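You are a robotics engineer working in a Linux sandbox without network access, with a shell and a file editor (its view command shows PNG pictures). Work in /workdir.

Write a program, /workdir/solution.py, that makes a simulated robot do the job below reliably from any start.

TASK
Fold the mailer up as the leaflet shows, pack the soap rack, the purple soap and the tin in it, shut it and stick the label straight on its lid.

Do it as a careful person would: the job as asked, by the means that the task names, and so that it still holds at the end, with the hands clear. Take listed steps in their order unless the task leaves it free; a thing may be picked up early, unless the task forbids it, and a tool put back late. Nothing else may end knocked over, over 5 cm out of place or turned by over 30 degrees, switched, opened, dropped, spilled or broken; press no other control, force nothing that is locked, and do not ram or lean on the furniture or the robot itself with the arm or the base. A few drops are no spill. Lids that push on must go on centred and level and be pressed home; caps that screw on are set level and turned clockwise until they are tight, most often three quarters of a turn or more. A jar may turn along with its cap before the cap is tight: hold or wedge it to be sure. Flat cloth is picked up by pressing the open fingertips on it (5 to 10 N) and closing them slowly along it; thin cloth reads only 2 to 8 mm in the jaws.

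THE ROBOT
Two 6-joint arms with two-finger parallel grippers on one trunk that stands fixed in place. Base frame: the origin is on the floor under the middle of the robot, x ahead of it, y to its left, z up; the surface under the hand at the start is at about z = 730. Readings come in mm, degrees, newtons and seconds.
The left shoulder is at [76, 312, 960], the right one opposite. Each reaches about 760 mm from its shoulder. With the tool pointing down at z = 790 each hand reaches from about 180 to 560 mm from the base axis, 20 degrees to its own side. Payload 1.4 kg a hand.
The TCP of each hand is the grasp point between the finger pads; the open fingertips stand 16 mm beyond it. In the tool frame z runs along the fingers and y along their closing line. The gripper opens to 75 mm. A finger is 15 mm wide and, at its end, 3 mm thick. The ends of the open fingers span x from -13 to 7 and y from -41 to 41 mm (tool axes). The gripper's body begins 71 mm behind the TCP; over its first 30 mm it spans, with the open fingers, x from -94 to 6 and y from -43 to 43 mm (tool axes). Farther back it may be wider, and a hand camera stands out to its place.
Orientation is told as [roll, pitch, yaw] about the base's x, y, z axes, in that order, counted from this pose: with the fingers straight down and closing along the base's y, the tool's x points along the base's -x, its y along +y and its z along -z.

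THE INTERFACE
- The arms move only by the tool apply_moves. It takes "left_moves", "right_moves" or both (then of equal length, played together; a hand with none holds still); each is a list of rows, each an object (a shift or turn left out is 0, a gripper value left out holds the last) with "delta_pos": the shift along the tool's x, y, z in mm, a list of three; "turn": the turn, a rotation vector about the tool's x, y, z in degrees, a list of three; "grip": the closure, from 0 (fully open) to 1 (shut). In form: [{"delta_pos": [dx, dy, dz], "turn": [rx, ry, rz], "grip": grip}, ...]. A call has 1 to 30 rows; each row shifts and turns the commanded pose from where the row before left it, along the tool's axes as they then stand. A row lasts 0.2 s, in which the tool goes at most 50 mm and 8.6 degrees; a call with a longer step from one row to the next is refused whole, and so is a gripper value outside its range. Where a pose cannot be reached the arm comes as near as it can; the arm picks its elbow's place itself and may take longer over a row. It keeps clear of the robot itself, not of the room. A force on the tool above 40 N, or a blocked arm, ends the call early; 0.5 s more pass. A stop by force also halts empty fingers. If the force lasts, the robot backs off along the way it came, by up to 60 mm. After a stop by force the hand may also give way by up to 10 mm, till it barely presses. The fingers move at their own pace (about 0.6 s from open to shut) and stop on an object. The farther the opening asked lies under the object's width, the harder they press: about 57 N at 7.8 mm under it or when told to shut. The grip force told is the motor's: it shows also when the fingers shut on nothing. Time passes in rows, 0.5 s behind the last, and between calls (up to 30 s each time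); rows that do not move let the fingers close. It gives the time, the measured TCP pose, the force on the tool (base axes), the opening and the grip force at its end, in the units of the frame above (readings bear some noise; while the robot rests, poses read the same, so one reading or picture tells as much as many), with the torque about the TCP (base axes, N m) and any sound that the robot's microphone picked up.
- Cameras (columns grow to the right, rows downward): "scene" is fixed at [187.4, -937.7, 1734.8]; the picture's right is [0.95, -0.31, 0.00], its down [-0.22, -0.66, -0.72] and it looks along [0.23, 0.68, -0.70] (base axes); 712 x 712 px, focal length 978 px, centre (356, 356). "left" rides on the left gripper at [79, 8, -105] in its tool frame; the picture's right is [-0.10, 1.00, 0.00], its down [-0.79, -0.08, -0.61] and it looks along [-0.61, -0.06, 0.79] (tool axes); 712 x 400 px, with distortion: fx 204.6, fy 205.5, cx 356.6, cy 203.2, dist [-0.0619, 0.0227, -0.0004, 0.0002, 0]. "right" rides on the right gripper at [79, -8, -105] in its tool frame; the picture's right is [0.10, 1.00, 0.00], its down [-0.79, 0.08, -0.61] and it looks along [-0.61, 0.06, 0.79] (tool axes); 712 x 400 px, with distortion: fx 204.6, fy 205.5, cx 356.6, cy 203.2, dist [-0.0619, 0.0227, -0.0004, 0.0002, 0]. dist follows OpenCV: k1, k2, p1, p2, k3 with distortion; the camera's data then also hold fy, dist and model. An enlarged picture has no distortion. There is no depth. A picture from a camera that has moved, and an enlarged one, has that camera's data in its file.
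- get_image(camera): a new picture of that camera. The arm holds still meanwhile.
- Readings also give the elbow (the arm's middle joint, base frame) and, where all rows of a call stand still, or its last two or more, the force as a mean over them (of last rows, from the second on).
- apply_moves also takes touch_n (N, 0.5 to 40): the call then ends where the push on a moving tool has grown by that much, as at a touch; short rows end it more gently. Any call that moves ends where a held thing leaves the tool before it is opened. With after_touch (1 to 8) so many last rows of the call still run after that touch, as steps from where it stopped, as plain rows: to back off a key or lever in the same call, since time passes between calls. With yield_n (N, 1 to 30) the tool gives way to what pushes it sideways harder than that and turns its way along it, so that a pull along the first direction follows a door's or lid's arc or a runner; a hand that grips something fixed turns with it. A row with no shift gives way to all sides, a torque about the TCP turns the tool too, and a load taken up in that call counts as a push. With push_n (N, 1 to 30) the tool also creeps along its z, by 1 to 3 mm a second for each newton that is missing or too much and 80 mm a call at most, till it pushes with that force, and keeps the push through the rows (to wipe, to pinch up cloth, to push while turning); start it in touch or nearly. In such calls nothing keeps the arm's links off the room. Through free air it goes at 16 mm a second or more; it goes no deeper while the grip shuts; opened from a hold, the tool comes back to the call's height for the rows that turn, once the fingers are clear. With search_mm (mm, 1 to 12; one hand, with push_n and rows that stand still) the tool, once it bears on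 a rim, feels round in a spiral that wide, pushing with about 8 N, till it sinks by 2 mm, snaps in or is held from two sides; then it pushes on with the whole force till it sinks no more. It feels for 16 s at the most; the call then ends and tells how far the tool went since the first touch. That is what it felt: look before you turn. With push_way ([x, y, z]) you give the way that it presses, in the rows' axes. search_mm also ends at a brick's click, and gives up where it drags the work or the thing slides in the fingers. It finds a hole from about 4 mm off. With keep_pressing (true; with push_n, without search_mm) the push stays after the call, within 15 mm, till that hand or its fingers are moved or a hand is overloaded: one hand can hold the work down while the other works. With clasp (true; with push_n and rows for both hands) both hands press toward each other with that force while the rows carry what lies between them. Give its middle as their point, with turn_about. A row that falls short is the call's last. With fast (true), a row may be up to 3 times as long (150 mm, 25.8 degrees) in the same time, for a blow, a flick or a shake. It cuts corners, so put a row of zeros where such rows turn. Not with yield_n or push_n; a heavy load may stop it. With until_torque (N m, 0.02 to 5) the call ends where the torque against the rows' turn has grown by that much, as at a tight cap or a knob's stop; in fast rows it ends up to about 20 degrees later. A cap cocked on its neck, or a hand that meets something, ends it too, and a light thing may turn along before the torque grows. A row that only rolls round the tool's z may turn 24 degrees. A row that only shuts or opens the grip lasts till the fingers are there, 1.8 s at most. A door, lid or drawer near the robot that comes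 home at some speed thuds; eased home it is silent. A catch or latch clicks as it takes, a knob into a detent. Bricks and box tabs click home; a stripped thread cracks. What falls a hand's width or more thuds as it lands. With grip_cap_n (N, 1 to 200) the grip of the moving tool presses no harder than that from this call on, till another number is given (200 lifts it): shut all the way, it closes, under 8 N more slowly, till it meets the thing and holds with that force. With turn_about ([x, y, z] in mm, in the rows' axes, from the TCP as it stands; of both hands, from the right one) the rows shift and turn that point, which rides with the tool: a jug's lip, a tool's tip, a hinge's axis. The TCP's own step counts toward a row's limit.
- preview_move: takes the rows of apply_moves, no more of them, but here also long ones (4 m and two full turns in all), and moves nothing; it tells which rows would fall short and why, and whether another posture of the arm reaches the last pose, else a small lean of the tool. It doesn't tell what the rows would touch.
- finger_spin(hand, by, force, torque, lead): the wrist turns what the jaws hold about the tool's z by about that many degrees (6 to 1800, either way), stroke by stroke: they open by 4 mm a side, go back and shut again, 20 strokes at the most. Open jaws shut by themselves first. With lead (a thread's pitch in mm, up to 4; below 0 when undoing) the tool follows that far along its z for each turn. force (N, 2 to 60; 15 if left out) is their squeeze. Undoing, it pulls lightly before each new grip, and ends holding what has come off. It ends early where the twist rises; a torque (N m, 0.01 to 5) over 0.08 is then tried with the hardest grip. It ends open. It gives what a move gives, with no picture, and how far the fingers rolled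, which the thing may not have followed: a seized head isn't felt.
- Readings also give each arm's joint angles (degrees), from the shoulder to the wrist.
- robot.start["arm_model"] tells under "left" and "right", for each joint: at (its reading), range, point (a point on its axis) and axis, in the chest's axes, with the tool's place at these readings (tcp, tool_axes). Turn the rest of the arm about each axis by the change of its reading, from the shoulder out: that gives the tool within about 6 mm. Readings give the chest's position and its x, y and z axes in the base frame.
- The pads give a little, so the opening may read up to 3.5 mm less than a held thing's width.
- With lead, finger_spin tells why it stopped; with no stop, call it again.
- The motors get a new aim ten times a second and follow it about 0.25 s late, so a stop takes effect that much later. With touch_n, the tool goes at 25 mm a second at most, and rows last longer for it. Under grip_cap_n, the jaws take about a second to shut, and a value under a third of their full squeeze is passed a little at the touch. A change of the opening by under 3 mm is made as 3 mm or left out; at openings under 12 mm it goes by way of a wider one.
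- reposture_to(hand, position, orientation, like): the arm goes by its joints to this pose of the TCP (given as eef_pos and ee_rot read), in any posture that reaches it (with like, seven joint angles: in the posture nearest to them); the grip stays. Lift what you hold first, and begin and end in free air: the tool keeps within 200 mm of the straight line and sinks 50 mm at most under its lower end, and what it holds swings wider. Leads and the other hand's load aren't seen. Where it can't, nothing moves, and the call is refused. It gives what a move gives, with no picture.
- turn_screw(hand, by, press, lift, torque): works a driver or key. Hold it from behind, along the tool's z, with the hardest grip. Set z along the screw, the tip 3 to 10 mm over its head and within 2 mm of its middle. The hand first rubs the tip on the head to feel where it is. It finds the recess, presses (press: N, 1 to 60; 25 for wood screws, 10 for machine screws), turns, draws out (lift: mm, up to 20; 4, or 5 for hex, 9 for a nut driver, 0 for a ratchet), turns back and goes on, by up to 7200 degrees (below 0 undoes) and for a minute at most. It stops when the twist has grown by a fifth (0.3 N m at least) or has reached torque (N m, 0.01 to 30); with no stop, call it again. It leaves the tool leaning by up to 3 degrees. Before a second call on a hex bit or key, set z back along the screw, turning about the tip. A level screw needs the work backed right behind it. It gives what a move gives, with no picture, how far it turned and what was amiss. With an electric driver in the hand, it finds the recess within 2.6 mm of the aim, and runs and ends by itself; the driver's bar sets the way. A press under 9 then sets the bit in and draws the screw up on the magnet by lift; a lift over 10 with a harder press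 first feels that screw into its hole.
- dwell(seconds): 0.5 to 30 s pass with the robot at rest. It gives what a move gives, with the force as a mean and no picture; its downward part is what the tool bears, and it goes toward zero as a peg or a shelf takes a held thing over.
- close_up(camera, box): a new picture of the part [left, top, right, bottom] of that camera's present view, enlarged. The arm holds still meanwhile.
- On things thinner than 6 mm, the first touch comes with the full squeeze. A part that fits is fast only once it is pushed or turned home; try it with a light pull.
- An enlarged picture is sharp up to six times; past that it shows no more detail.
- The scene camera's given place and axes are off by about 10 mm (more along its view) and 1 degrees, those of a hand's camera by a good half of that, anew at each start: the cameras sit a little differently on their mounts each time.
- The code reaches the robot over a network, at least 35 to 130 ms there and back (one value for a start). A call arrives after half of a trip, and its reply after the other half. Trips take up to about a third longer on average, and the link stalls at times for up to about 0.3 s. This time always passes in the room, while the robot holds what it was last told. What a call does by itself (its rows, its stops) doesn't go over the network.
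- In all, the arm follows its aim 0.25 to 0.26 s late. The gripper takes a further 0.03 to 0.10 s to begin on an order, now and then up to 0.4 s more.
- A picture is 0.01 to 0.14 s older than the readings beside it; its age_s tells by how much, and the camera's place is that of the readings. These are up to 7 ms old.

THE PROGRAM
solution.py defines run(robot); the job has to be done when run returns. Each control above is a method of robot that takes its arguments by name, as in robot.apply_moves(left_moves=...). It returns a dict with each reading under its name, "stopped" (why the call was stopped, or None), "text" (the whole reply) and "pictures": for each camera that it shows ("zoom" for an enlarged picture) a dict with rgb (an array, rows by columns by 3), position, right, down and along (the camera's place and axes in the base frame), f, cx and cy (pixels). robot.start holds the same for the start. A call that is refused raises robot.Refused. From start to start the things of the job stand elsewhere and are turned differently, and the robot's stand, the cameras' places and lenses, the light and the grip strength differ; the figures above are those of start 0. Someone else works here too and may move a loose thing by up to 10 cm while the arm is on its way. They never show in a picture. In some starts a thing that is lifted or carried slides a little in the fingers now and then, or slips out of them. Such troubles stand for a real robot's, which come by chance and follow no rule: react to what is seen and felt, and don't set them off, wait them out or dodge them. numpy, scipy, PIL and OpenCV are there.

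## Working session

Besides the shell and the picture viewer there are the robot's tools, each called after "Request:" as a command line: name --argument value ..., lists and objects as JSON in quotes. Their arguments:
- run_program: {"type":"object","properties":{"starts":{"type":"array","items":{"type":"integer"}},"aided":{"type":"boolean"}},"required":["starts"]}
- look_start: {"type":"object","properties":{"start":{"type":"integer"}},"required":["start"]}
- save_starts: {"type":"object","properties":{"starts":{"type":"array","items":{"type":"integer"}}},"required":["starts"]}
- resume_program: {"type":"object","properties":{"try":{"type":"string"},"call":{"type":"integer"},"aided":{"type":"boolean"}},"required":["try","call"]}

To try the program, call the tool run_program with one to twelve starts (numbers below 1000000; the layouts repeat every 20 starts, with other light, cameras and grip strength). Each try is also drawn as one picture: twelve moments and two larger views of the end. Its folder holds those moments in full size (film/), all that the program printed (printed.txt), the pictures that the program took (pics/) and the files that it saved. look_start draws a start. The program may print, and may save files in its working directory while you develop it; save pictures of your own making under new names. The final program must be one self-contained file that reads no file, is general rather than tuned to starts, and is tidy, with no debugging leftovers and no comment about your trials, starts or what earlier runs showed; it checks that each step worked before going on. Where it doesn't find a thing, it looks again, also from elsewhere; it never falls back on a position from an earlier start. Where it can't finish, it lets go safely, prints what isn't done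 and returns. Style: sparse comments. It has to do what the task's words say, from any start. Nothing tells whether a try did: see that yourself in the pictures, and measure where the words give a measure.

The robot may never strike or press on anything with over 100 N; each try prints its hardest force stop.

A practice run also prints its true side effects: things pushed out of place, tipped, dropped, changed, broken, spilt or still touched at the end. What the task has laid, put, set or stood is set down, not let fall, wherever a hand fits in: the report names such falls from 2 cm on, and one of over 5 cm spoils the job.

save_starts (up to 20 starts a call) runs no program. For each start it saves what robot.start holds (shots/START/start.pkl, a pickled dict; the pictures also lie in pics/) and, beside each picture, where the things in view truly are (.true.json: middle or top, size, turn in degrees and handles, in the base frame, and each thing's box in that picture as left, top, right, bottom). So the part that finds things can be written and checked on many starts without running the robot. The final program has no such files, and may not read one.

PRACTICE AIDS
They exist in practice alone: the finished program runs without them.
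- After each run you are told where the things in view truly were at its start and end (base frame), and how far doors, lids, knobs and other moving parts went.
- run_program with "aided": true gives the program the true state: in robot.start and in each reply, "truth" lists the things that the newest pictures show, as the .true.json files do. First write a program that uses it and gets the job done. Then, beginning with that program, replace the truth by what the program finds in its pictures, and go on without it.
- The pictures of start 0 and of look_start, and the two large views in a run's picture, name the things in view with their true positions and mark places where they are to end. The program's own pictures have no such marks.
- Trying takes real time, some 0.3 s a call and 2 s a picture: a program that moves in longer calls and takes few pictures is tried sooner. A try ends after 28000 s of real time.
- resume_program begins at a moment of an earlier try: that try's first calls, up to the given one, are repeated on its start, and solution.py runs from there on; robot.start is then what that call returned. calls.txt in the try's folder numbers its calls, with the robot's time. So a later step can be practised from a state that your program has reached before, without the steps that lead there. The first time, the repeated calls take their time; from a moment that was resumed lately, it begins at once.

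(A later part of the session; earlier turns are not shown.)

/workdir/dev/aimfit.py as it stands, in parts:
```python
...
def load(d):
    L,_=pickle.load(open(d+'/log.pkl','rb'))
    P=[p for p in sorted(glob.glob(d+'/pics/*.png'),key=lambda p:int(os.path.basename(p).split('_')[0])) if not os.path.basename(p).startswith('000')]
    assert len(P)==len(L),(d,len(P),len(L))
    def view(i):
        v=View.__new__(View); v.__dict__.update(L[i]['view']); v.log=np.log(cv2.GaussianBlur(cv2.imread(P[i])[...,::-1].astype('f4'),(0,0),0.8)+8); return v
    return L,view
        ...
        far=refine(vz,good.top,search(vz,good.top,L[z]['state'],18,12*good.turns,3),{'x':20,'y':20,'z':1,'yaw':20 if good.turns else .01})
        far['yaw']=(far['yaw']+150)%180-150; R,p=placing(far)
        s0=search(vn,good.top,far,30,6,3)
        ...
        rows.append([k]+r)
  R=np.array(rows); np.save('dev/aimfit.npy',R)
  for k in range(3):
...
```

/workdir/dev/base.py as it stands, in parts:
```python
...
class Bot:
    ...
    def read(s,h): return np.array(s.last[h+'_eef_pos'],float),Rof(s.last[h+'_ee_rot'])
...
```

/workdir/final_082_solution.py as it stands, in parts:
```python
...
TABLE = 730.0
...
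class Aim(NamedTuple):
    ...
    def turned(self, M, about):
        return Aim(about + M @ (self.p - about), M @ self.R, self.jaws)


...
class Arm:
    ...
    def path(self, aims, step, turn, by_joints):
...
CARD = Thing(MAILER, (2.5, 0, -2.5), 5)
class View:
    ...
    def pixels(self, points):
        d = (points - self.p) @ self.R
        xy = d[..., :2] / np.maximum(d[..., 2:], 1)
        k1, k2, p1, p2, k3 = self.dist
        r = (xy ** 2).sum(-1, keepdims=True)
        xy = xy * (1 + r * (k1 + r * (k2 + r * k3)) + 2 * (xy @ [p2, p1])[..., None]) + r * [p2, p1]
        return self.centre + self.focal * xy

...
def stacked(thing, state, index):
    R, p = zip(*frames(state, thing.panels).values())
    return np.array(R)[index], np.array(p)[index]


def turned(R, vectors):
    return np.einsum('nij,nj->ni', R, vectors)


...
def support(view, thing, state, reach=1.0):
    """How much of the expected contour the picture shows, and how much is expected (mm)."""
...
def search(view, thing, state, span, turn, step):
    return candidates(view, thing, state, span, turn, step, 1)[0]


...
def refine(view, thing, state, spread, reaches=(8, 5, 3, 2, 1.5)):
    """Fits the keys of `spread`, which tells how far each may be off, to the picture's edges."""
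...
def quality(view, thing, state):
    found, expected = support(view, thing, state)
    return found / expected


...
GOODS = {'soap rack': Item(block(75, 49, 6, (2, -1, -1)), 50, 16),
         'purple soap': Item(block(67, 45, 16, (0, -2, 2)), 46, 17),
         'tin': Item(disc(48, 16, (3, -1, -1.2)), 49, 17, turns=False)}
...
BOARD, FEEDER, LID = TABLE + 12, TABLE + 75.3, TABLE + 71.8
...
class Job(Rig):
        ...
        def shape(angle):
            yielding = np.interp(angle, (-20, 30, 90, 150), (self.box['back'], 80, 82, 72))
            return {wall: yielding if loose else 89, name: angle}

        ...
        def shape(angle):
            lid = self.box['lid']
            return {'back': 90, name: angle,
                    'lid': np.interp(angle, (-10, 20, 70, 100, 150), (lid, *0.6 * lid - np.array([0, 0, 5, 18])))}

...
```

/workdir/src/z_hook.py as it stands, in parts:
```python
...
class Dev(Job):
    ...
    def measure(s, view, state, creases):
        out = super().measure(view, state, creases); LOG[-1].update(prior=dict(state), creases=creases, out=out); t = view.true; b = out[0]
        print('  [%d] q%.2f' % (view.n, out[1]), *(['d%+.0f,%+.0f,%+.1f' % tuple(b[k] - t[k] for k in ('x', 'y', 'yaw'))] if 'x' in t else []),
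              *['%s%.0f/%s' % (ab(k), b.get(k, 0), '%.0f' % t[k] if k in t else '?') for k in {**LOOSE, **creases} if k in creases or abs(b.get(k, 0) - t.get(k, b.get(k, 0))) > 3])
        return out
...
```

```bash
cd /workdir && python3 dev/earfit.py 'runs/08[05]_start*'; cat dev/probe.py; cat dev/fake.py | head -80
```

```text
ear   8 n19 tip [ 49. 110.  16.] sd [6. 1. 5.] BW 76.0(9) tilt 1.7 | model [ 55. 109.  18.]
ear  15 n30 tip [ 39. 109.  21.] sd [2. 2. 2.] BW 85.0(16) tilt 3.4 | model [ 51. 109.  19.]
ear  24 n21 tip [ 35. 106.  21.] sd [2. 2. 2.] BW 85.0(12) tilt 3.2 | model [ 45. 109.  20.]
ear  40 n13 tip [ 28. 102.  22.] sd [1. 2. 2.] BW 85.0(7) tilt 3.5 | model [ 37. 107.  21.]
ear  60 n17 tip [23. 95. 23.] sd [2. 3. 1.] BW 84.0(14) tilt 1.9 | model [ 29. 101.  22.]
ear  78 n16 tip [20. 87. 23.] sd [2. 3. 1.] BW 83.0(15) tilt 0.5 | model [23. 93. 23.]
ear 100 n14 tip [21. 77. 24.] sd [4. 3. 2.] BW 75.0(14) tilt 0.5 | model [20. 83. 24.]
ear 119 n15 tip [26. 67. 27.] sd [4. 3. 2.] BW 68.0(15) tilt 0.4 | model [23. 72. 25.]
ear 141 n23 tip [35. 58. 26.] sd [3. 2. 2.] BW 61.0(23) tilt 0.3 | model [31. 61. 25.]
080/10:8 080/24:6 080/25:8 080/26:9 080/28:10 080/31:8 080/34:8 080/36:11 080/37:11 080/38:11 080/39:8 080/9:10 085/102:33 085/115:10 085/117:14
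import numpy as np
def run(robot):
    s = robot.start
    for k in ('clock', 'left_eef_pos', 'left_ee_rot', 'left_width', 'left_gripper_force', 'left_ft_force', 'left_joint angles', 'stopped'):
        print(k, s.get(k))
    seen = {}
    for cam in ('left', 'scene', 'right'):
        seen.update({t['name']: t for t in robot.get_image(camera=cam).get('truth', [])})
    for n in ('mailer', 'mailer left lid wing', 'mailer lid', 'mailer back wall'):
        print({k: v for k, v in seen.get(n, {}).items() if k in ('name', 'centre', 'yaw', 'tilt', 'now')})
"""kinematic dry run: reach, body, table, hands gap and card clearance of each go()"""
import sys,json,types
old={}; exec(open('/workdir/dev/ld.py').read(),old)
for f in ('a_core','b_vision','c_job'): exec(open('/workdir/src/%s.py'%f).read())
np.set_printoptions(suppress=True,linewidth=200,precision=1)
N={'front':'FW','back':'BW','lid':'L','flap':'TF','base':'base'}
N.update({a+' '+b:A+B for a,A in (('left','L'),('right','R')) for b,B in (('front ear','FE'),('back ear','BE'),('outer','OW'),('top','WT'),('inner','IW'),('wing','LW'))})
def truth(s):
    T={}
    for c in ['scene','right','left']:
        for t in json.load(open(f'/workdir/shots/{s}/pics/000_{c}.true.json'))['things']: T[t['name']]=t
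    return T
OBST=[]
for k in range(20):
    T=truth(k)
    for nm in ('soap rack','purple soap','tin'): t=T[nm]; OBST.append(('BOARD',np.array(t['centre']),rot(0,0,t['yaw']+90),np.array(t['size'])/2))
    OBST.append(('BOARD',np.array([*T['tin']['centre'][:2],736]),rot(0,0,T['tin']['yaw']+100),np.array([130,60,6])))
    t=T['label']; M=rot(0,0,t['yaw']+90); OBST+=[('FEED',np.array([*t['centre'][:2],805]),M,np.array([38,30,1])),('FEED',np.array([*t['centre'][:2],767.5])+M@[37,0,0],M,np.array([50,50,37.5]))]
class Fake(Job):
    def __init__(s,n,verbose):
        import pickle
        st=pickle.load(open(f'/workdir/shots/{n}/start.pkl','rb')); s.T=truth(n); s.verbose=verbose; s.rows=0; s.calls=0; s.worst={}
        super().__init__(types.SimpleNamespace(start=st)); s.lay=n
        for a in s.arms.values(): s.put(a,a.goal)
    def put(s,a,aim):
        a.goal=aim; a.flexed=a.q=inverse(a.hand,aim)[0]; a.width=aim.jaws
    def go(s,ways,step=25,turn=6,hold=1,by_joints=False,**k):
        P={h:s.arms[h].path(w,step,turn,by_joints) for h,w in ways.items()}; n=max(map(len,P.values())); s.rows+=n+hold+3
        m=b=z=z2=g=999; cl={}; ob={}; F={N[k]:v for k,v in frames(s.box).items()}
        for i in range(n):
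            for h,p in P.items():
                a=p[min(i,len(p)-1)]; s.put(s.arms[h],a); c=old['chk'](h,a.p,a.R,a.jaws); m,b,z,z2=min(m,c[0]),min(b,c[1]),min(z,c[2]),min(z2,c[3])
                Pt,rad=old['hand_pts'](h,a.p,a.R,a.jaws)
                low=(Pt[:,2]-rad<835)&(np.abs(Pt[:,1]+70)+rad>230); Pt,rad=Pt[low],rad[low]
                for nm,c,M,half in OBST if len(Pt) else ():
                    d=(np.linalg.norm(np.maximum(0,np.abs((Pt-c)@M)-half),axis=1)-rad).min()
                    if d<20: ob[nm]=min(ob.get(nm,99),round(d))
                if h!=s.holder and (by_joints or s.verbose>1):
                    for k,v in old['clear'](h,a.p,a.R,a.jaws,F,15).items(): cl[k]=min(cl.get(k,99),v)
            L,R=s.arms['left'],s.arms['right']; g=min(g,old['gap'](L.q,R.q,L.width,R.width)[0])
        f=sys._getframe(1)
        while f.f_code.co_name in ("move","travel","rest","swing"): f=f.f_back
        bad=ob or m<4 or b<5 or g<25 or z2<15 or (by_joints and (cl or z<25))
        if bad or s.verbose>2: print(s.lay,'%s:%d'%(f.f_code.co_name,f.f_lineno),''.join(h[0] for h in P),'J'*by_joints,'n%d m%.0f b%.0f z%.0f,%.0f g%.0f'%(n,m,b,z,z2,g),cl,ob)
    def anchor(s,*a): pass
    def wait(s,t): s.rows+=t*5
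    def view(s,*a,**k): return types.SimpleNamespace(hand=a[0],pose=lambda e:(0,0))
    def pinched(s,*a): pass
    def holds(s,*a): pass
    def contents(s): s.look('left'); return np.random.randn(3,50)
    def glance(s, h, t, state): return state
    def measure(s,v,state,c): return {'flap':0,'lid':0,'back':0,'left wing':0,'right wing':0,**state,**{k:80 for k in c if 'ear' in k},**{k:90 for k in c if 'wing' in k},**({'back':88} if state.get('back')==84 else {}),**({'lid':90,'flap':90} if state.get("lid")==75 else {"lid":52,"flap":111} if state.get("lid")==48 else {})},1
    def find(s,hand,thing,guess,span,turn,stands,heights):
        for a in stands[:1]: s.travel(hand,a)
        t=s.T['label' if thing is LABEL else [k for k in GOODS if GOODS[k][0] is thing][0]]
        return {**guess,**lying(*t['centre'][:2],t['yaw']+90*(thing is LABEL) if turn else 0,heights[0])}
    def calibrate(s):
        m=s.T['mailer']; s.box=lying(*m['centre'][:2],m['yaw']+90); s.edge=(273,0); s.rest(*SIDE)
        for hand,stands in VIEWS.items():
            for st in stands: s.travel(hand,tip_at(st[:3],tool(*st[3:])))
            s.rest(hand)
    def latched(s,h): return s.rows>s.clicks_before.setdefault(h,s.rows)
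search=refine=lambda v,t,state,*a:state
quality=lambda *a:1
lid_ajar=lambda *a:None
if __name__=='__main__':
    for n in map(int,sys.argv[3:]):
        J=Fake(n,int(sys.argv[1])); plan=J.plan()
        for i,(name,step,_) in enumerate(plan):
            if i not in eval(sys.argv[2]):
                J.verbose,v=0,J.verbose; o=sys.stdout; sys.stdout=open('/dev/null','w')
                if i<max(eval(sys.argv[2])): step()
                sys.stdout=o; J.verbose=v; continue
            try: step()
            except Setback as e: print(n,name,'SETBACK',e)
        print(n,'time',J.rows*.2)
```

```bash
cd /workdir && grep '^23\.' runs/080_start25/trace.txt | cut -c1-200 | head -12; grep -n -A3 'packing\|found' runs/080_start25/printed.txt | head -30; ls runs/086_start250008/pics | tail -30; ls dev | tr '\n' ' '
```

```text
23.377 find:821 399,46,-14 t0 TF68 LI86 LT94 L-36 l@[-19 213 182] e[3 2 2] w74.9 f[-7 1 -2] soa[75. 235. 20.] y11 t0
23.380 pack:1199 399,46,-14 t0 TF68 LI86 LT94 L-36 l@[68 226 86] e[0 1 1] w69.8 f[-10 -2 -1] soa[75. 235. 20.] y11 t0
23.381 pack:1200 399,46,-14 t0 LI86 LT94 L-36 l@[65 225 33] e[-2 0 -4] w69.8 f[1 -1 1] soa[75. 235. 20.] y11 t0
23.382 pack:1200 399,46,-14 t0 TF68 LI86 LT94 L-36 l@[72 226 43] e[4 1 6] w69.8 f[10 0 -1] soa[75. 235. 20.] y11 t0
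23.383 pack:1200 399,46,-14 t0 TF68 LI86 LT94 L-36 l@[67 225 37] e[0 0 0] w69.8 f[-3 -2 3] soa[75. 235. 20.] y11 t0
23.385 pack:1202 399,46,-14 t0 LI86 LT94 L-36 l@[67 225 14] e[0 0 -1] w69.8 f[2 -1 2] soa[75. 235. 20.] y11 t0
23.386 pack:1203 399,46,-14 t0 LI86 LT94 L-36 l@[66 225 12] e[-1 0 -3] w49.5 f[0 -1 5] soa[69. 234. 20.] y11 t0
23.387 pack:1205 399,46,-14 t0 TF68 LI86 LT94 L-36 l@[71 226 78] e[3 1 3] w49.5 f[0 0 -3] soa[73. 237. 85.] y11 t1
23.388 pack:1206 399,46,-14 t0 LI86 LT94 L-36 l@[-15 151 112] e[-1 1 -1] w49.5 f[6 1 -1] soa[-18. 157. 117.] y-1 t13
23.389 pack:1207 399,46,-14 t0 TF68 LI86 LT94 L-36 RI85 RT94 l@[5 -2 99] e[-1 -1 1] w49.5 f[-6 3 1] soa[0. 2. 102.] y-2 t14
23.391 pack:1214 399,46,-14 t0 LI86 LT94 L-36 RI85 RT94 l@[3 -1 91] e[-4 -1 0] w49.5 f[0 0 4] soa[-1. 3. 94.] y-2 t14
23.392 pack:1214 399,46,-14 t0 LI86 LT94 L-36 RT94 l@[6 1 90] e[0 1 -1] w49.5 f[-4 4 1] soa[2. 5. 93.] y-1 t14
52:  found [521.  252.1 751.9  86.3] ([529.0, 256.0, 750.0], -3.0)
53-  [402] q0.80 d-6,-1,-0.4 L-41/-36 TF72/68 RW95/91
54:23 [402] 660s packing the soap rack: 402,46,-15 t0 LI86 LT94 L-36 TF68
55:  found [354.5 252.9 742.9 -86.5] ([359.0, 254.0, 750.0], 4.0)
56-  [428] q0.83 d-6,-1,-0.4 L-42/-36 TF73/68
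57-24 [428] 698s acking the purple soap: 402,46,-15 t0 LI86 LT94 L-36 TF68
58:  found [438.3 251.8 743.   -0. ] ([444.0, 255.0, 750.0], -10.0)
59-  [453] q0.80 d-6,-1,-0.5 L-42/-36 TF73/68
60:25 [453] 729s packing the tin: 402,46,-15 t0 LI86 LT94 L-36 TF68
61-  [454] q0.80 d-5,-1,-0.4 L-42/-36 TF72/68 RW94/91
62-  [479] q0.75 d-5,-1,-1.1 L71/92 TF115/88 LW86/91
63-26 [479] 780s tucking the flap in: 385,50,-13 t0 LI86 LT94
--
66:  found [ 429.5 -403.9  805.5    1.2] ([442.0, -396.0, 806.0], 2.0)
67-28 [507] 829s taking the label: 385,50,-13 t0 LI86 LT94
68-  in hand [ 14. -11. 114.] y-1 t42 true [ 13. -13. 112.] y-1 t42
69-29 [513] 839s g the label to the lid: 385,50,-13 t0 LT94 RI85 RT94
447_zoom.json
447_zoom.png
458_left.json
458_left.png
459_zoom.json
459_zoom.png
461_left.json
461_left.png
462_zoom.json
462_zoom.png
464_left.json
464_left.png
465_zoom.json
465_zoom.png
467_zoom.json
467_zoom.png
478_left.json
478_left.png
479_zoom.json
479_zoom.png
481_left.json
481_left.png
482_zoom.json
482_zoom.png
484_left.json
484_left.png
485_zoom.json
485_zoom.png
487_zoom.json
487_zoom.png
aimfit.npy aimfit.py base.py box.py c1.py c2.py cal.pkl col.py com.py e1.py e10.py e11.py e12.py e13.py e14.py e15.py e16.py e17.py e18.py e19.py e2.py e20.py e21.py e22.py e23.py e24.py e25.py e26.py e27.py e28.py e29.py e3.py e30.py e31.py e32.py e33.py e34.py e35.py e36.py e37.py e38.py e39.py e4.py e40.py e41.py e42.py e43.py e44.py e45.py e5.py e6.py e7.py e8.py e9.py earfit.py ends_100_119.png eng.py f1.png f2.png f2.py f3.png f3.py f4.py f5.py fake.py geo.py kin.py lb.py lb2.py lb3.py lb4.py lb5.py ld.py lv.py lvl.py mont.py opt2.py pack_115.png pk1.py pk2.py poses.npy probe.py q1.py q10.py q11.py q12.py q13.py q2.py q3.py q4.py q5.py q6.py q7.py q8.py q9.py rect.py seq.py sheet.py st1.py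 sum.py t.py t2.py t3.py t4.py v1.py vis0.py x1.py x2.py 
```

```bash
cd /workdir && cat > dev/aimsee.py <<'E'
import sys; sys.argv=[sys.argv[0]]+sys.argv[1:]
exec(open('/workdir/dev/aimfit.py').read().split("if __name__")[0])
def draw(v,img,thing,st,col,S,o):
    R,p=stacked(thing,st,thing.index)
    for sg in (1,):
        uv=v.pixels(p+turned(R,thing.rim*[1,1,sg]))
        for u in uv: cv2.circle(img,tuple(int(x) for x in ((u-o)*S+S/2)),1,col,-1)
out=[]
for spec in sys.argv[1:]:
    d,k=spec.split(':'); k=int(k); d='runs/'+d; L,view=load(d); name,good=list(GOODS.items())[k]
    P=[p for p in sorted(glob.glob(d+'/pics/*.png'),key=lambda p:int(os.path.basename(p).split('_')[0])) if not os.path.basename(p).startswith('000')]
    F=[i for i,e in enumerate(L) if e['step'] and e['step'].endswith(name) and e['by']=='find']; z=F[-1]; vz,vn=view(z),view(z+1)
    far=refine(vz,good.top,search(vz,good.top,L[z]['state'],18,12*good.turns,3),{'x':20,'y':20,'z':1,'yaw':20 if good.turns else .01})
    s0=search(vn,good.top,far,30,6,3); B=refine(vn,good.top,s0,{'x':15,'y':15,'z':6,'yaw':4})
    print(spec,[np.array([s[k] for k in ('x','y','z','yaw')]) for s in (L[z]['state'],far,s0,B)],quality(vn,good.top,B))
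    a=cv2.imread(P[z]); draw(vz,a,good.top,far,(0,0,255),1,np.zeros(2)); a=cv2.resize(a,(int(a.shape[1]*450/a.shape[0]),450))
    b=cv2.resize(cv2.imread(P[z+1])[150:400,230:480],(750,750),interpolation=cv2.INTER_CUBIC); o=np.array([230,150])
    draw(vn,b,good.top,far,(0,0,255),3,o); draw(vn,b,good.top,B,(0,255,0),3,o); b=cv2.resize(b,(450,450),interpolation=cv2.INTER_AREA)
    row=np.zeros((450,1150,3),'u1'); row[:,:min(700,a.shape[1])]=a[:,:700]; row[:,700:]=b; out.append(row)
cv2.imwrite('v/aimsee.png',np.vstack(out))
E
python3 dev/aimsee.py 080_start25:0 080_start36:0
```

```text
080_start25:0 [array([529.2, 251.9, 740.1,  86.1]), array([530.3, 252. , 740.2,  86.3]), array([521.3, 246. , 740.2,  92.3]), array([523. , 251.2, 744.6,  88.2])] 0.9631168501640097
080_start36:0 [array([541.7, 260.8, 752. ,  91.3]), array([541.6, 260.8, 751.9,  91.6]), array([544.6, 266.8, 751.9,  97.6]), array([545.3, 264.1, 750. ,  93.7])] 0.9314778707736969
```

View /workdir/v/aimsee.png

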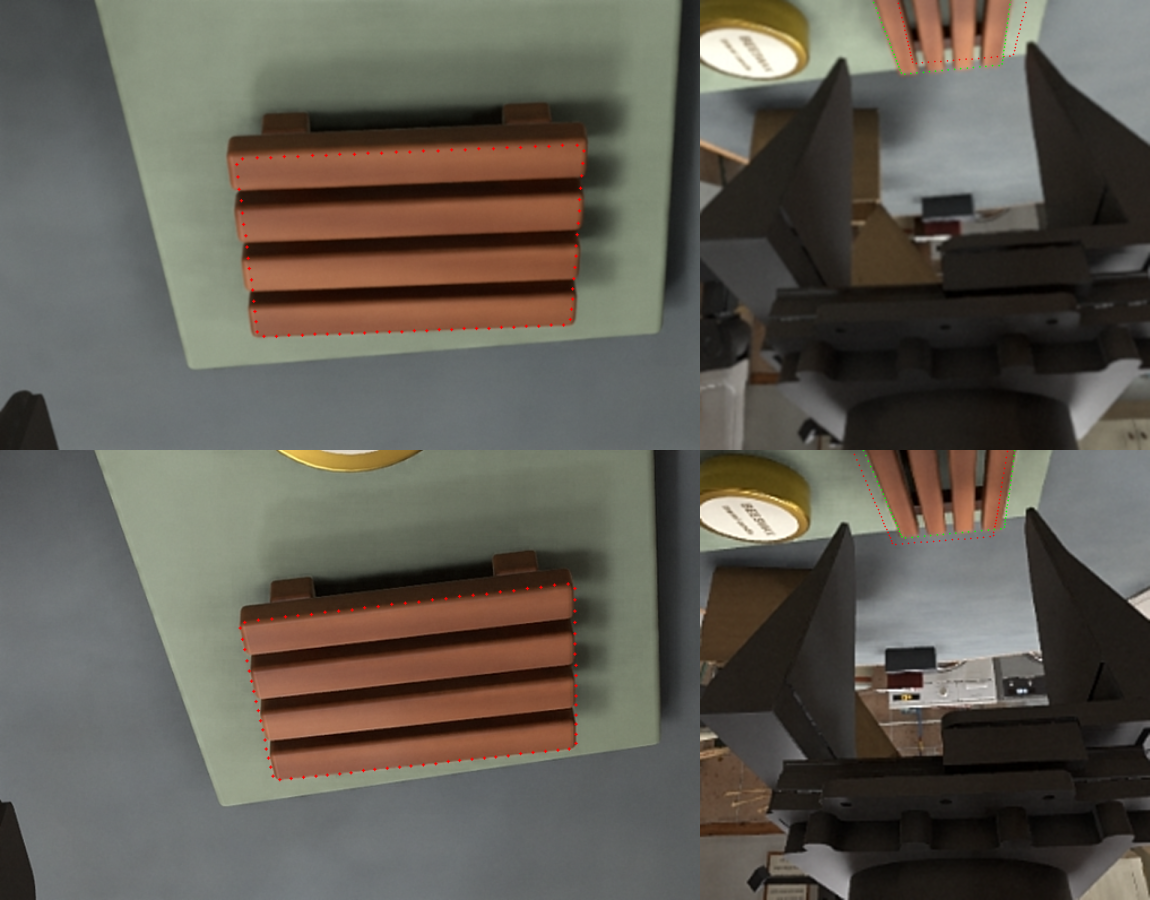

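```bash
cd /workdir && python3 - <<'E'
s=open('dev/aimfit.py').read()
old=s[s.index("        far=refine(vz"):s.index("        far['yaw']=")]
new="""        far=max((refine(vz,good.top,search(vz,good.top,{**L[z]['state'],'z':h+good.feet},18,12*good.turns,3),{'x':20,'y':20,'z':1,'yaw':20 if good.turns else .01}) for h in (BOARD,TABLE)),key=partial(quality,vz,good.top)); zs.append((k,round(far['z']-good.feet)))
"""
s=s.replace(old,new).replace("  rows=[]\n","  rows=[]; zs=[]\n").replace("  R=np.array(rows);","  print(Counter(zs)); R=np.array(rows);")
open('dev/aimfit.py','w').write(s)
E
python3 dev/aimfit.py
```

```text
Counter({(0, 742): 14, (1, 742): 14, (2, 742): 14})
soap rack 14
  true along [0 1 1 1 5 2 1 2 0 0 6 0 2 0]
  true side  [ 3  4  6 -2  0  3  5  8  6  2  2  5  6  4]
  A along    [-3 -6 -7 -6 -4 -2 -6 -5 -1 -6 -4 -4 -5 -5]
  A side     [5 4 2 4 3 4 4 3 6 6 4 3 4 3]
  B along    [-3 -3 -2 -2 -2 -2 -3 -1 -2 -2 -1 -2 -2 -1]
  B side     [5 4 2 3 3 4 4 2 7 5 4 3 4 3]
  B z        [ 0 -2 -5 -4 -1 -1 -2 -5  1 -3 -2 -1 -4 -4]
  A yaw      [2 3 5 4 2 2 3 4 1 4 3 0 4 4]
  q 0.41 0.85  rms along far 2.4 A 6.3 B 3.9 | side far 4.6 A 2.9 B 2.9
purple soap 14
  true along [ 0  0  1  2  0  0 -1  0  1  0  2  1  2  3]
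  true side  [ 0 -2  1 -4  1  1  1 -3 -3  0 -3 -4 -5  0]
  A along    [-1 -1  0 -1  2  1  2  1  0  0  0  0 -1  0]
  A side     [0 2 2 0 0 0 1 2 1 1 1 0 1 0]
  B along    [1 1 1 1 2 0 4 3 2 1 2 1 1 1]
  B side     [-1  2  2 -1  0  0  1  1  0  1  1  0  1  0]
  B z        [-2 -1 -1 -2  1  1 -1 -2 -2 -2 -2 -2 -2 -2]
  A yaw      [ 4  4  4  4 -3 -4  4  3  4  4  4 -4  4  4]
  q 0.54 0.7  rms along far 1.4 A 2.1 B 1.8 | side far 2.5 A 3.2 B 3.0
tin 14
  true along [-2 -5 -5 -4 -6 -2 -5  0  0 -4 -5 -2 -2  1]
  true side  [-3 -3 -1  0 -1 -3  0 -1 -4  0 -2 -1 -2 -1]
  A along    [-7 -1 -2 -2  1 -1 -1 -5 -6 -3 -1  0  0  0]
  A side     [ 0 -1 -2  0 -2 -3 -1  0 -2 -2 -2 -1 -3 -2]
  B along    [-5 -1 -1  0  1  0  1 -3 -4 -1  1  2  2  1]
  B side     [ 0 -1 -3  0 -2 -3 -1  0 -2 -2 -2 -2 -3 -2]
  B z        [-1 -1 -1 -2  0 -1 -1 -2 -1 -1 -1 -1 -1 -1]
  A yaw      [-6  6 -6  6 -6 -6  6  6  6 -6  6 -6  6 -6]
  q 0.6 0.66  rms along far 3.5 A 3.7 B 4.1 | side far 2.0 A 1.3 B 1.3
```

```bash
cd /workdir && grep '^6\.' runs/085_start102/trace.txt | cut -c1-150 | head -60; echo; grep '^6\.' runs/085_start115/trace.txt | cut -c1-150 | head -24
```

```text
6.125 ear:1040 403,-62,2 t0 BW69 FW88 l@[81 168 80] e[-1 5 -2] w0.0 f[-2 0 2]
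6.126 ear:1041 403,-62,2 t0 FW87 LFE83 l@[81 105 13] e[-1 2 0] w0.0 f[-7 2 3]
6.127 ear:1041 403,-62,2 t0 BW69 FW87 l@[84 104 14] e[2 0 1] w0.0 f[-8 3 4]
6.128 ear:1041 403,-62,2 t0 FW87 LFE83 l@[77 105 9] e[-5 1 -3] w0.0 f[0 0 1]
6.129 sweep:1012 403,-62,2 t1 LFE83 l@[61 107 17] e[-1 0 2] w0.0 f[8 0 -2]
6.130 sweep:1012 403,-61,3 t3 LBE9 LFE83 l@[45 107 22] e[4 -1 2] w0.0 f[7 0 -4]
6.131 sweep:1012 402,-61,3 t3 LBE13 LFE83 l@[41 107 22] e[7 2 1] w0.0 f[7 1 -3]
6.132 sweep:1012 402,-61,3 t3 LBE15 LFE83 l@[39 106 23] e[7 2 1] w0.0 f[7 2 -3]
6.133 sweep:1012 402,-61,3 t4 LBE16 LFE83 l@[38 103 25] e[8 1 3] w0.0 f[7 2 -4]
6.134 sweep:1012 402,-61,3 t5 FW93 LBE16 LFE83 l@[37 99 27] e[9 -1 5] w0.0 f[7 3 -4]
6.135 sweep:1012 401,-61,3 t6 BW99 FW93 LBE12 LFE83 l@[36 93 29] e[12 -2 6] w0.0 f[8 2 -2]
6.136 sweep:1012 401,-61,3 t5 BW104 FW93 LBE7 LFE83 l@[35 85 33] e[14 -3 10] w0.0 f[7 0 -2]
6.137 sweep:1012 403,-62,2 t2 BW109 LBE8 LFE83 l@[38 82 29] e[15 10 4] w0.0 f[7 6 -2]
6.138 sweep:1012 405,-64,1 t2 LBE8 LFE83 l@[42 82 27] e[17 13 2] w0.0 f[-4 10 3]
6.139 sweep:1012 407,-66,-1 t1 LBE8 LFE83 LW4 l@[43 82 27] e[19 12 2] w0.0 f[-5 11 2]
6.140 sweep:1012 408,-68,-1 t1 LBE7 LFE83 LW5 l@[45 82 27] e[19 14 2] w0.0 f[-6 12 2]
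6.141 sweep:1012 409,-69,-2 t0 LBE6 LFE83 LW6 l@[49 82 28] e[21 17 3] w0.0 f[-5 13 2]
6.142 sweep:1012 407,-69,-1 t0 BW94 LFE83 LW44 L-27 l@[56 59 43] e[28 -5 17] w0.0 f[-5 6 3]
6.144 sweep:1024 403,-65,2 t0 LFE83 LW23 l@[19 151 71] e[-4 1 -1] w0.0 f[3 -1 -3]
6.145 look:802 403,-65,2 t0 BW76 LFE83 L-24 l@[-30 92 228] e[0 2 3] w0.0 f[1 1 -3]
6.147 withdra:1450 403,-65,2 t0 BW76 LFE83 L-24 l@[-22 92 228] e[0 1 0] w15.9 f[3 -3 2]
6.148 withdra:1452 403,-65,2 t0 BW76 LFE83 L-24 l@[-39 96 271] e[0 4 1] w15.9 f[-1 1 -4]
6.149 withdra:1454 403,-65,2 t0 BW76 LFE83 L-24 l@[-40 96 271] e[-1 4 1] w15.9 f[0 1 -3]
6.150 withdra:1455 403,-65,2 t0 BW76 LFE83 L-24 l@[-96 400 221] e[-2 -1 1] w0.0 f[7 0 2]
6.151 look:802 403,-65,2 t0 BW76 LFE83 L-24 l@[-29 88 224] e[1 -2 -1] w0.0 f[-4 3 -1]
6.153 ear:1040 403,-65,2 t0 BW76 LW23 l@[78 167 81] e[-2 3 -4] w0.0 f[-3 0 2]
6.154 ear:1041 403,-65,2 t0 BW76 LW23 l@[81 105 16] e[1 2 1] w0.0 f[-7 2 4]
6.155 ear:1041 403,-65,2 t0 BW76 LW23 l@[82 105 14] e[2 2 -1] w0.0 f[7 0 -3]
6.156 ear:1041 403,-65,2 t0 BW76 LFE83 LW23 l@[82 103 19] e[1 -1 4] w0.0 f[2 0 -3]
6.157 sweep:1012 403,-65,2 t0 LBE6 LFE83 LW23 l@[52 110 12] e[-8 3 -4] w0.0 f[6 1 -4]
6.158 sweep:1012 403,-65,2 t4 LBE15 LFE83 LW23 l@[40 110 19] e[0 2 -1] w0.0 f[6 0 -3]
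6.159 sweep:1012 403,-65,2 t4 LBE20 LFE83 LW23 l@[36 109 19] e[3 5 -2] w0.0 f[6 0 -4]
6.160 sweep:1012 403,-65,2 t4 LBE24 LFE83 LW22 l@[35 108 19] e[5 5 -3] w0.0 f[8 2 -4]
6.161 sweep:1012 403,-65,2 t3 LBE37 LFE83 LW22 l@[29 104 19] e[1 3 -3] w0.0 f[7 1 -4]
6.162 sweep:1012 403,-65,2 t3 LBE54 LFE83 LW22 l@[23 99 20] e[-1 3 -3] w0.0 f[7 1 -4]
6.163 sweep:1012 403,-65,2 t0 BW84 LBE72 LFE83 LW22 l@[18 92 20] e[-3 2 -3] w0.0 f[6 0 -3]
6.164 sweep:1012 403,-65,2 t0 BW76 LFE83 LW22 l@[16 83 21] e[-4 1 -3] w0.0 f[6 0 -5]
6.165 sweep:1012 403,-65,2 t0 BW73 LBE103 LFE83 LW22 l@[17 76 21] e[-4 2 -4] w0.0 f[2 1 -3]
6.166 sweep:1012 403,-65,2 t0 BW69 LBE118 LFE83 LW22 l@[22 68 22] e[-4 1 -3] w0.0 f[-5 4 2]
6.167 sweep:1012 403,-65,2 t0 BW63 LBE136 LFE83 LW22 L-24 l@[30 59 25] e[-2 -1 1] w0.0 f[-6 4 4]
6.168 sweep:1012 403,-65,2 t0 BW62 LBE145 LFE83 LW22 L-24 l@[34 56 22] e[-2 0 -1] w0.0 f[-6 4 3]
6.170 sweep:1024 403,-65,2 t0 LBE83 LFE83 LW22 l@[22 151 74] e[-2 1 1] w0.0 f[5 -1 -3]
6.171 look:802 403,-65,2 t0 BW62 LBE83 LFE83 l@[-30 90 228] e[0 0 3] w0.0 f[4 -3 -2]

6.126 ear:1040 394,-87,-3 t0 BW70 LFE86 l@[86 165 82] e[4 1 -1] w0.0 f[-8 0 2]
6.127 ear:1041 394,-87,-3 t0 BW70 LFE86 l@[81 101 15] e[-1 -2 2] w0.0 f[-8 3 3]
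6.128 ear:1041 394,-87,-3 t0 BW70 LFE86 l@[84 104 14] e[2 1 2] w0.0 f[-3 1 3]
6.129 ear:1041 394,-87,-3 t0 BW70 LFE86 l@[82 103 13] e[1 -1 0] w0.0 f[-2 1 2]
6.130 sweep:1012 394,-87,-3 t1 BW70 LBE7 LFE86 l@[54 108 9] e[-8 1 -6] w0.0 f[7 -1 -3]
6.131 sweep:1012 393,-86,-2 t4 BW83 FW93 LBE11 LFE86 l@[42 110 18] e[2 2 -3] w0.0 f[8 0 -3]
6.132 sweep:1012 393,-86,-2 t4 BW86 FW93 LBE16 LFE86 l@[38 109 18] e[4 3 -3] w0.0 f[7 -1 -3]
6.133 sweep:1012 393,-86,-2 t4 BW86 FW93 LBE19 LFE86 l@[36 108 18] e[5 4 -3] w0.0 f[8 0 -4]
6.134 sweep:1012 393,-86,-2 t4 BW86 FW93 LBE28 LFE86 l@[33 105 19] e[3 3 -3] w0.0 f[7 1 -4]
6.135 sweep:1012 393,-86,-2 t4 BW86 FW93 LBE42 LFE86 l@[27 102 19] e[1 3 -4] w0.0 f[7 2 -4]
6.136 sweep:1012 393,-86,-2 t0 BW84 LBE63 LFE86 l@[23 95 22] e[0 2 -1] w0.0 f[6 1 -3]
6.137 sweep:1012 393,-86,-2 t0 BW84 LBE78 LFE86 l@[20 88 22] e[0 2 -2] w0.0 f[7 0 -4]
6.138 sweep:1012 393,-86,-2 t0 BW78 LBE96 LFE86 l@[19 81 23] e[-1 2 -2] w0.0 f[6 0 -3]
6.139 sweep:1012 393,-86,-2 t0 BW71 LBE114 LFE86 l@[22 71 24] e[-1 1 -1] w0.0 f[-1 2 -4]
6.140 sweep:1012 393,-86,-2 t0 BW62 LBE134 LFE86 L-16 l@[31 62 28] e[2 0 3] w0.0 f[-6 4 4]
6.141 sweep:1012 393,-86,-2 t0 BW60 LBE148 LFE86 L-16 l@[38 58 25] e[2 1 1] w0.0 f[-7 5 3]
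6.143 sweep:1024 393,-86,-2 t0 BW60 LBE85 LFE86 l@[23 152 73] e[0 2 0] w0.0 f[6 -2 -3]
6.144 look:802 393,-86,-2 t0 BW60 LBE85 LFE86 L-16 l@[-28 88 229] e[2 -2 4] w0.0 f[0 0 -3]
```

```bash
cd /workdir && cat > dev/earstat.py <<'E'
import re,glob,sys,numpy as np
for d in sorted(glob.glob(sys.argv[1])):
    try: T=open(d+'/trace.txt').read().split('\n')
    except: continue
    out=[]
    for step in (5,6,12,13,17,20):
        L=[l for l in T if l.startswith('%d.'%step) and 'sweep' in l]
        E=[np.array(re.search(r'\] e\[(.*?)\]',l)[1].split(),float) for l in L]
        if L: out.append('%d:n%d m%.0f'%(step,len(L),max(np.linalg.norm(e) for e in E)))
    L=[l for l in T if l.startswith('6.') and 'sweep' in l]; s=[]
    for l in L[:int(sys.argv[2])]:
        m=re.search(r'l@\[(.*?)\] e\[(.*?)\]',l); p=np.array(m[1].split(),int); a=re.search(r'LBE(-?\d+)',l); t=re.search(r' t(\d+)',l)
        s.append('%s@%d,%d,%d'%(a[1] if a else '.',*p))
    tilt=max([int(re.search(r' t(\d+)',l)[1]) for l in L if re.search(r' t(\d+)',l)] or [0])
    print(d[5:].replace('_start','/'),' '.join(s),'t%d'%tilt,'|',' '.join(out))
E
python3 dev/earstat.py 'runs/08[05]_start*' 7
```

```text
080/10 .@54,109,12 11@43,111,20 15@41,110,21 18@38,109,21 28@32,105,21 43@26,100,22 59@23,91,24 t3 | 5:n14 m8 6:n13 m8 12:n14 m10 13:n16 m8 17:n11 m13 20:n9 m9
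080/24 .@56,108,14 11@44,111,20 15@40,110,21 21@36,108,21 29@33,106,22 40@29,102,22 56@23,96,23 t2 | 5:n14 m7 6:n13 m6 12:n15 m8 13:n14 m8 17:n12 m11 20:n9 m9
080/25 6@56,110,14 12@40,113,23 16@38,112,23 22@35,110,23 37@28,106,23 51@23,101,23 67@19,94,24 t4 | 5:n14 m10 6:n13 m8 12:n14 m8 13:n14 m7 17:n10 m10 20:n12 m8
080/26 .@54,108,10 13@37,111,17 21@33,109,17 25@31,107,18 36@27,103,20 52@22,98,21 65@19,92,21 t2 | 5:n14 m8 6:n13 m9 12:n14 m11 13:n15 m13 17:n12 m10 20:n10 m9
080/28 7@54,110,10 12@43,112,21 16@40,111,21 22@37,109,21 26@36,105,23 40@30,101,23 64@23,94,23 t4 | 5:n14 m7 6:n12 m10
080/31 5@58,109,14 10@45,110,22 14@40,110,22 16@38,109,22 17@38,106,23 26@35,103,25 48@28,98,25 t4 | 5:n14 m10 6:n13 m8 12:n14 m9 13:n14 m7 17:n12 m9 20:n10 m7
080/34 5@56,109,10 12@43,110,21 17@40,109,21 22@37,108,22 28@35,105,22 44@28,100,22 64@23,94,23 t4 | 5:n16 m7 6:n12 m8 12:n14 m8 13:n15 m8 17:n11 m13 20:n10 m9
080/36 6@52,110,11 12@40,109,21 14@37,108,22 16@37,107,22 19@36,105,22 32@30,102,23 58@24,95,22 t6 | 5:n15 m8 6:n12 m11 12:n14 m11 13:n14 m8 17:n12 m12 20:n11 m9
080/37 .@55,109,7 10@43,110,21 14@40,110,21 17@39,108,20 22@36,107,20 36@29,103,22 60@23,95,22 t2 | 5:n14 m8 6:n13 m11 12:n14 m10 13:n14 m9 17:n12 m10 20:n10 m10
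080/38 4@54,111,9 10@43,111,22 15@39,111,22 18@37,109,21 20@35,106,23 28@33,102,25 52@26,96,25 t3 | 5:n13 m11 6:n13 m11 12:n14 m10 13:n13 m10 17:n18 m23 20:n12 m9
080/39 5@59,109,15 10@43,110,21 13@40,109,23 14@39,108,23 16@37,106,25 30@32,102,26 53@24,96,25 t5 | 5:n14 m7 6:n13 m8 12:n14 m10 13:n15 m8 17:n11 m13 20:n10 m8
080/9 6@55,111,10 11@45,111,21 15@41,110,21 20@38,109,20 28@34,106,23 43@29,102,22 61@24,95,22 t4 | 5:n14 m8 6:n13 m10 12:n14 m7 13:n14 m9 17:n13 m12 20:n12 m9
085/102 .@61,107,17 9@45,107,22 13@41,107,22 15@39,106,23 16@38,103,25 16@37,99,27 12@36,93,29 t6 | 5:n15 m8 6:n28 m33 12:n14 m8 13:n14 m7 17:n11 m9 20:n10 m9
085/115 7@54,108,9 11@42,110,18 16@38,109,18 19@36,108,18 28@33,105,19 42@27,102,19 63@23,95,22 t4 | 5:n15 m7 6:n13 m10 12:n14 m8 13:n14 m6 17:n11 m11 20:n9 m9
085/117 6@50,109,6 11@39,109,20 15@36,108,20 16@36,106,21 22@34,104,22 41@27,99,21 66@22,92,22 t5 | 5:n14 m7 6:n12 m14 12:n14 m11 13:n15 m8 17:n11 m11 20:n10 m8
```

```bash
cd /workdir && grep '^17\.' runs/080_start38/trace.txt | cut -c1-150 | head -40; grep '^9\.' runs/085_start102/trace.txt | cut -c1-170; grep '^9\.' runs/085_start115/trace.txt | cut -c1-170
```

```text
17.315 wing:1161 380,37,-22 t0 LT88 RI86 r@[75 -197 144] e[1 -2 -1] w0.0 f[0 1 2]
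17.316 wing:1162 380,37,-22 t0 LT88 RT94 r@[105 -96 88] e[0 -1 3] w0.0 f[-5 0 3]
17.317 wing:1162 380,37,-22 t0 LT88 RT94 r@[105 -97 84] e[1 -1 -1] w0.0 f[1 -2 2]
17.318 wing:1162 380,37,-22 t0 LT88 RT94 r@[105 -95 84] e[0 1 -1] w0.0 f[-6 0 2]
17.319 sweep:993 380,37,-22 t1 LT88 RT94 RW10 r@[64 -110 107] e[-7 0 -4] w0.0 f[4 -1 -3]
17.320 sweep:993 380,37,-22 t1 LT88 RT94 RW32 r@[47 -107 116] e[-2 -1 -4] w0.0 f[4 -2 -2]
17.321 sweep:993 380,37,-22 t1 LT88 RT94 RW55 r@[38 -96 124] e[-2 3 0] w0.0 f[0 -2 -4]
17.322 sweep:993 380,37,-22 t1 TF66 LT88 RT94 RW73 r@[31 -87 130] e[0 -1 0] w0.0 f[-4 -4 1]
17.323 sweep:993 380,37,-22 t0 TF66 LT88 L-22 RT94 RW84 r@[32 -81 129] e[2 -7 -3] w0.0 f[-4 -7 0]
17.324 sweep:993 380,37,-22 t0 TF66 LT88 L-23 RT94 RW94 r@[32 -74 128] e[-1 -7 -4] w0.0 f[-4 -6 1]
17.325 sweep:993 380,37,-22 t0 TF66 LT88 L-33 RT94 RW110 r@[35 -62 130] e[-1 -3 -1] w0.0 f[-5 -4 1]
17.326 sweep:993 380,37,-22 t0 TF66 LT88 L-36 RT94 RW128 r@[43 -49 125] e[-3 -2 -4] w0.0 f[-5 -3 1]
17.327 sweep:993 380,37,-22 t0 TF66 LT88 L-44 RT94 RW145 r@[60 -36 123] e[1 1 1] w0.0 f[1 1 4]
17.329 sweep:1005 380,37,-22 t0 LT88 RI86 RW85 r@[33 -144 179] e[1 1 1] w0.0 f[4 4 -1]
17.330 look:789 380,37,-22 t0 LT88 RI86 RT94 r@[-30 -90 226] e[-1 0 1] w0.0 f[-3 -6 -3]
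17.332 wing:1161 380,37,-22 t0 LT88 RI86 RT94 r@[14 -205 180] e[-1 -1 -2] w0.0 f[4 1 1]
17.333 wing:1162 380,37,-22 t0 LT88 RT94 RW85 r@[47 -102 126] e[2 1 3] w0.0 f[-4 -4 1]
17.334 wing:1162 380,37,-22 t0 LT88 RT94 RW85 r@[47 -102 121] e[2 1 -1] w0.0 f[1 -1 4]
17.335 wing:1162 380,37,-22 t0 LT88 RT94 RW85 r@[43 -106 117] e[-2 -3 -5] w0.0 f[4 3 -3]
17.336 sweep:993 380,37,-22 t0 TF66 LT88 RT94 RW98 r@[26 -64 144] e[-4 18 14] w0.0 f[-2 -1 0]
17.337 sweep:993 380,37,-22 t0 TF66 LT88 L-37 RT94 RW114 r@[36 -56 131] e[-5 -4 1] w0.0 f[-4 -3 1]
17.338 sweep:993 380,37,-22 t0 TF66 LT88 L-37 RT94 RW131 r@[46 -44 128] e[-5 -1 1] w0.0 f[-3 -2 2]
17.339 sweep:993 380,37,-22 t0 TF66 LT88 L-42 RT94 RW146 r@[58 -34 124] e[-3 1 4] w0.0 f[-3 -1 3]
17.340 sweep:993 380,37,-22 t0 TF66 LT88 L-42 RT94 RW154 r@[62 -31 120] e[-3 1 5] w0.0 f[-6 -2 3]
17.341 sweep:993 380,37,-22 t0 TF66 LT88 L-42 RT94 RW154 r@[63 -31 120] e[-3 1 5] w0.0 f[-6 -4 2]
17.342 sweep:993 380,37,-22 t0 TF66 LT88 L-42 RT94 RW155 r@[64 -31 120] e[-1 2 4] w0.0 f[-6 -3 2]
17.344 sweep:1005 380,37,-22 t0 LT88 RI86 RW93 r@[32 -144 179] e[-1 0 1] w0.0 f[3 4 0]
17.345 look:789 380,37,-22 t0 LT88 RI86 RT94 r@[-28 -89 227] e[1 1 2] w0.0 f[-5 -6 -3]
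9.216 lock_ba:1123 382,-77,15 t0 BW62 LI85 LT94 LW22 l@[128 164 126] e[-2 3 -6] w49.8 f[-4 -1 2]
9.217 lock_ba:1124 382,-77,15 t0 BW62 LT94 LW22 L-24 l@[105 94 87] e[-2 2 -1] w49.8 f[-1 2 3]
9.218 lock_ba:1125 382,-77,15 t0 BW62 LT94 L-25 l@[107 93 87] e[-1 1 0] w2.1 f[7 2 1]
9.219 lock_ba:1127 381,-77,16 t1 LI85 LT94 L-11 l@[71 94 108] e[9 2 2] w2.1 f[6 1 0]
9.220 lock_ba:1129 382,-77,16 t0 l@[57 93 108] e[-1 1 1] w2.1 f[4 4 0] r@[-47 -47 44] e[-2 0 0] w2.4 f[-7 -2 14]
9.221 lock_ba:1129 382,-77,16 t0 l@[54 93 108] e[-3 1 1] w2.1 f[1 5 3] r@[-46 -48 46] e[-1 -1 1] w2.4 f[-6 -2 6]
9.222 lock_ba:1131 384,-78,14 t0 l@[64 91 106] e[0 -1 0] w2.1 f[-7 3 3] r@[-48 -46 44] e[-2 1 0] w2.4 f[2 -1 12]
9.223 lock_ba:1132 384,-77,14 t0 LW10 l@[65 92 107] e[0 -1 1] w49.7 f[-1 1 0]
9.224 lock_ba:1133 384,-77,15 t0 LW10 L-26 l@[75 146 170] e[2 -1 2] w0.0 f[-1 -2 -4]
9.225 look:802 383,-77,15 t0 L-26 l@[-29 89 227] e[1 -1 2] w0.0 f[-3 7 -3]
9.189 lock_ba:1123 373,-87,13 t0 BW61 LI85 LT95 l@[127 163 137] e[3 2 -1] w49.7 f[1 0 3]
9.190 lock_ba:1124 373,-87,13 t0 BW61 LT95 L-16 l@[103 91 93] e[-2 -1 2] w49.7 f[1 2 3]
9.191 lock_ba:1125 373,-86,13 t0 BW61 LT95 L-16 l@[106 93 91] e[1 1 1] w2.2 f[0 1 4]
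9.192 lock_ba:1127 373,-86,14 t1 BW78 LI88 L-4 l@[65 92 113] e[8 0 5] w2.2 f[6 0 -1]
9.193 lock_ba:1129 373,-86,14 t0 LT88 L-13 l@[51 93 113] e[-1 1 5] w2.2 f[4 3 1] r@[-47 -37 46] e[0 2 0] w2.4 f[-5 -2 5]
9.194 lock_ba:1129 373,-86,14 t0 LT88 L-16 l@[48 93 112] e[-4 0 4] w2.2 f[2 4 6] r@[-46 -39 45] e[1 1 0] w2.4 f[-7 -2 3]
9.195 lock_ba:1131 374,-86,14 t0 LT88 L-18 l@[58 93 111] e[-2 0 3] w2.2 f[-7 4 6] r@[-48 -38 45] e[-1 2 0] w2.4 f[1 0 13]
9.196 lock_ba:1132 374,-86,13 t0 LT88 L-17 l@[59 93 112] e[-1 1 4] w50.0 f[0 0 -1]
9.197 lock_ba:1133 374,-86,13 t0 L-17 l@[69 146 175] e[3 -2 4] w0.0 f[-1 -3 -4]
9.198 look:802 374,-86,13 t0 L-17 l@[-29 90 228] e[1 0 3] w0.0 f[-4 8 -3]
```

```bash
cd /workdir && cat > dev/wingfit.py <<'E'
exec(open('/workdir/dev/aimfit.py').read().split("if __name__")[0])
for d in sorted(glob.glob('runs/08[05]_start*')):
    try: L,view=load(d)
    except AssertionError: continue
    i=[i for i,e in enumerate(L) if e['step']=='turning the lid to the left hand' and 'out' in e][-1]
    v=view(i); st=L[i]['out'][0]; out=[]
    for prior in (0,-25,25):
        s,q=Job.measure(None,v,{**st,'left wing':prior},{'left wing':45}); out.append('%.0f(q%.2f)'%(s['left wing'],q))
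    prof=[support(v,CARD,{**st,'left wing':a},2) for a in range(-45,46,9)]
    print(d[5:],'was %.0f'%st['left wing'],*out,np.array([f-.4*e for f,e in prof]).round().astype(int)-int(max(f-.4*e for f,e in prof)))
E
python3 dev/wingfit.py; ls runs/086_start610012/pics | sed -n '1,200p' | grep png | tr '\n' ' '; cat runs/086_start610012/pics/255_zoom.json | head -c 900
```

```text
080_start10 was -0 -9(q0.58) -22(q0.59) 31(q0.58) [ -3  -2   0  -7 -11 -20 -16 -14 -13 -11   0]
080_start24 was -2 -36(q0.55) -17(q0.58) 72(q0.55) [ -5   1  -6  -7 -26 -24 -23 -21  -9  -8  -3]
080_start25 was -4 -39(q0.52) -35(q0.52) 53(q0.52) [ -6   1  -3 -16 -29 -31 -27 -24 -18 -12 -13]
080_start26 was -4 -25(q0.58) -24(q0.59) 65(q0.60) [ -6   1  -7 -17 -29 -26 -25 -24 -22 -18  -5]
080_start28 was -9 4(q0.73) -6(q0.74) -2(q0.75) [-92 -86 -69 -43  -1   1   0  -7 -39 -78 -89]
080_start31 was -5 -34(q0.58) -35(q0.56) 58(q0.57) [ -3  -2   0 -14 -37 -31 -31 -26 -25 -17 -10]
080_start34 was -4 -25(q0.53) -23(q0.57) 72(q0.52) [ -1   1  -6 -14 -28 -25 -22 -23 -17 -11  -4]
080_start36 was -3 -29(q0.54) -27(q0.53) 64(q0.54) [-10   0   1 -25 -38 -31 -30 -27 -23 -17 -14]
080_start37 was -4 -32(q0.54) -23(q0.53) 49(q0.54) [-12  -2   0 -19 -33 -33 -29 -27 -26 -22 -15]
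080_start38 was -4 -28(q0.56) -27(q0.56) 58(q0.56) [-11  -5   0 -17 -33 -32 -31 -29 -28 -24 -16]
080_start39 was -5 -28(q0.52) -27(q0.54) 59(q0.58) [  0  -4  -8 -19 -26 -22 -21 -17 -19 -18 -14]
080_start9 was -3 -33(q0.52) -27(q0.52) 62(q0.57) [ -7   0  -7 -15 -28 -28 -23 -23 -22 -16 -14]
085_start102 was 14 -44(q0.58) -45(q0.58) 67(q0.58) [ -6   0 -16 -20 -31 -26 -25 -21 -21 -15 -13]
085_start115 was -4 -25(q0.53) -25(q0.54) 49(q0.54) [ -7   0 -10 -28 -25 -23 -23 -16 -20 -15 -12]
085_start117 was -5 -27(q0.53) -26(q0.50) 41(q0.56) [ -6   0  -9 -22 -29 -26 -25 -20 -20 -16  -8]
000_left.png 000_right.png 000_scene.png 004_left.png 007_left.png 009_left.png 012_left.png 015_left.png 017_left.png 020_left.png 022_left.png 026_right.png 029_right.png 031_right.png 034_right.png 036_right.png 039_right.png 041_right.png 044_right.png 048_zoom.png 050_zoom.png 053_right.png 062_zoom.png 077_right.png 128_zoom.png 151_zoom.png 177_zoom.png 184_zoom.png 204_zoom.png 248_zoom.png 255_zoom.png 265_zoom.png 275_zoom.png 285_zoom.png {"position": [217.2, -17.3, 1040.2], "right": [-0.184, 0.9817, 0.0476], "down": [0.5228, 0.0567, 0.8506], "along": [0.8323, 0.1814, -0.5237], "f": 287.8, "cx": 517.0, "cy": 296.7, "age_s": 0.033}
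```

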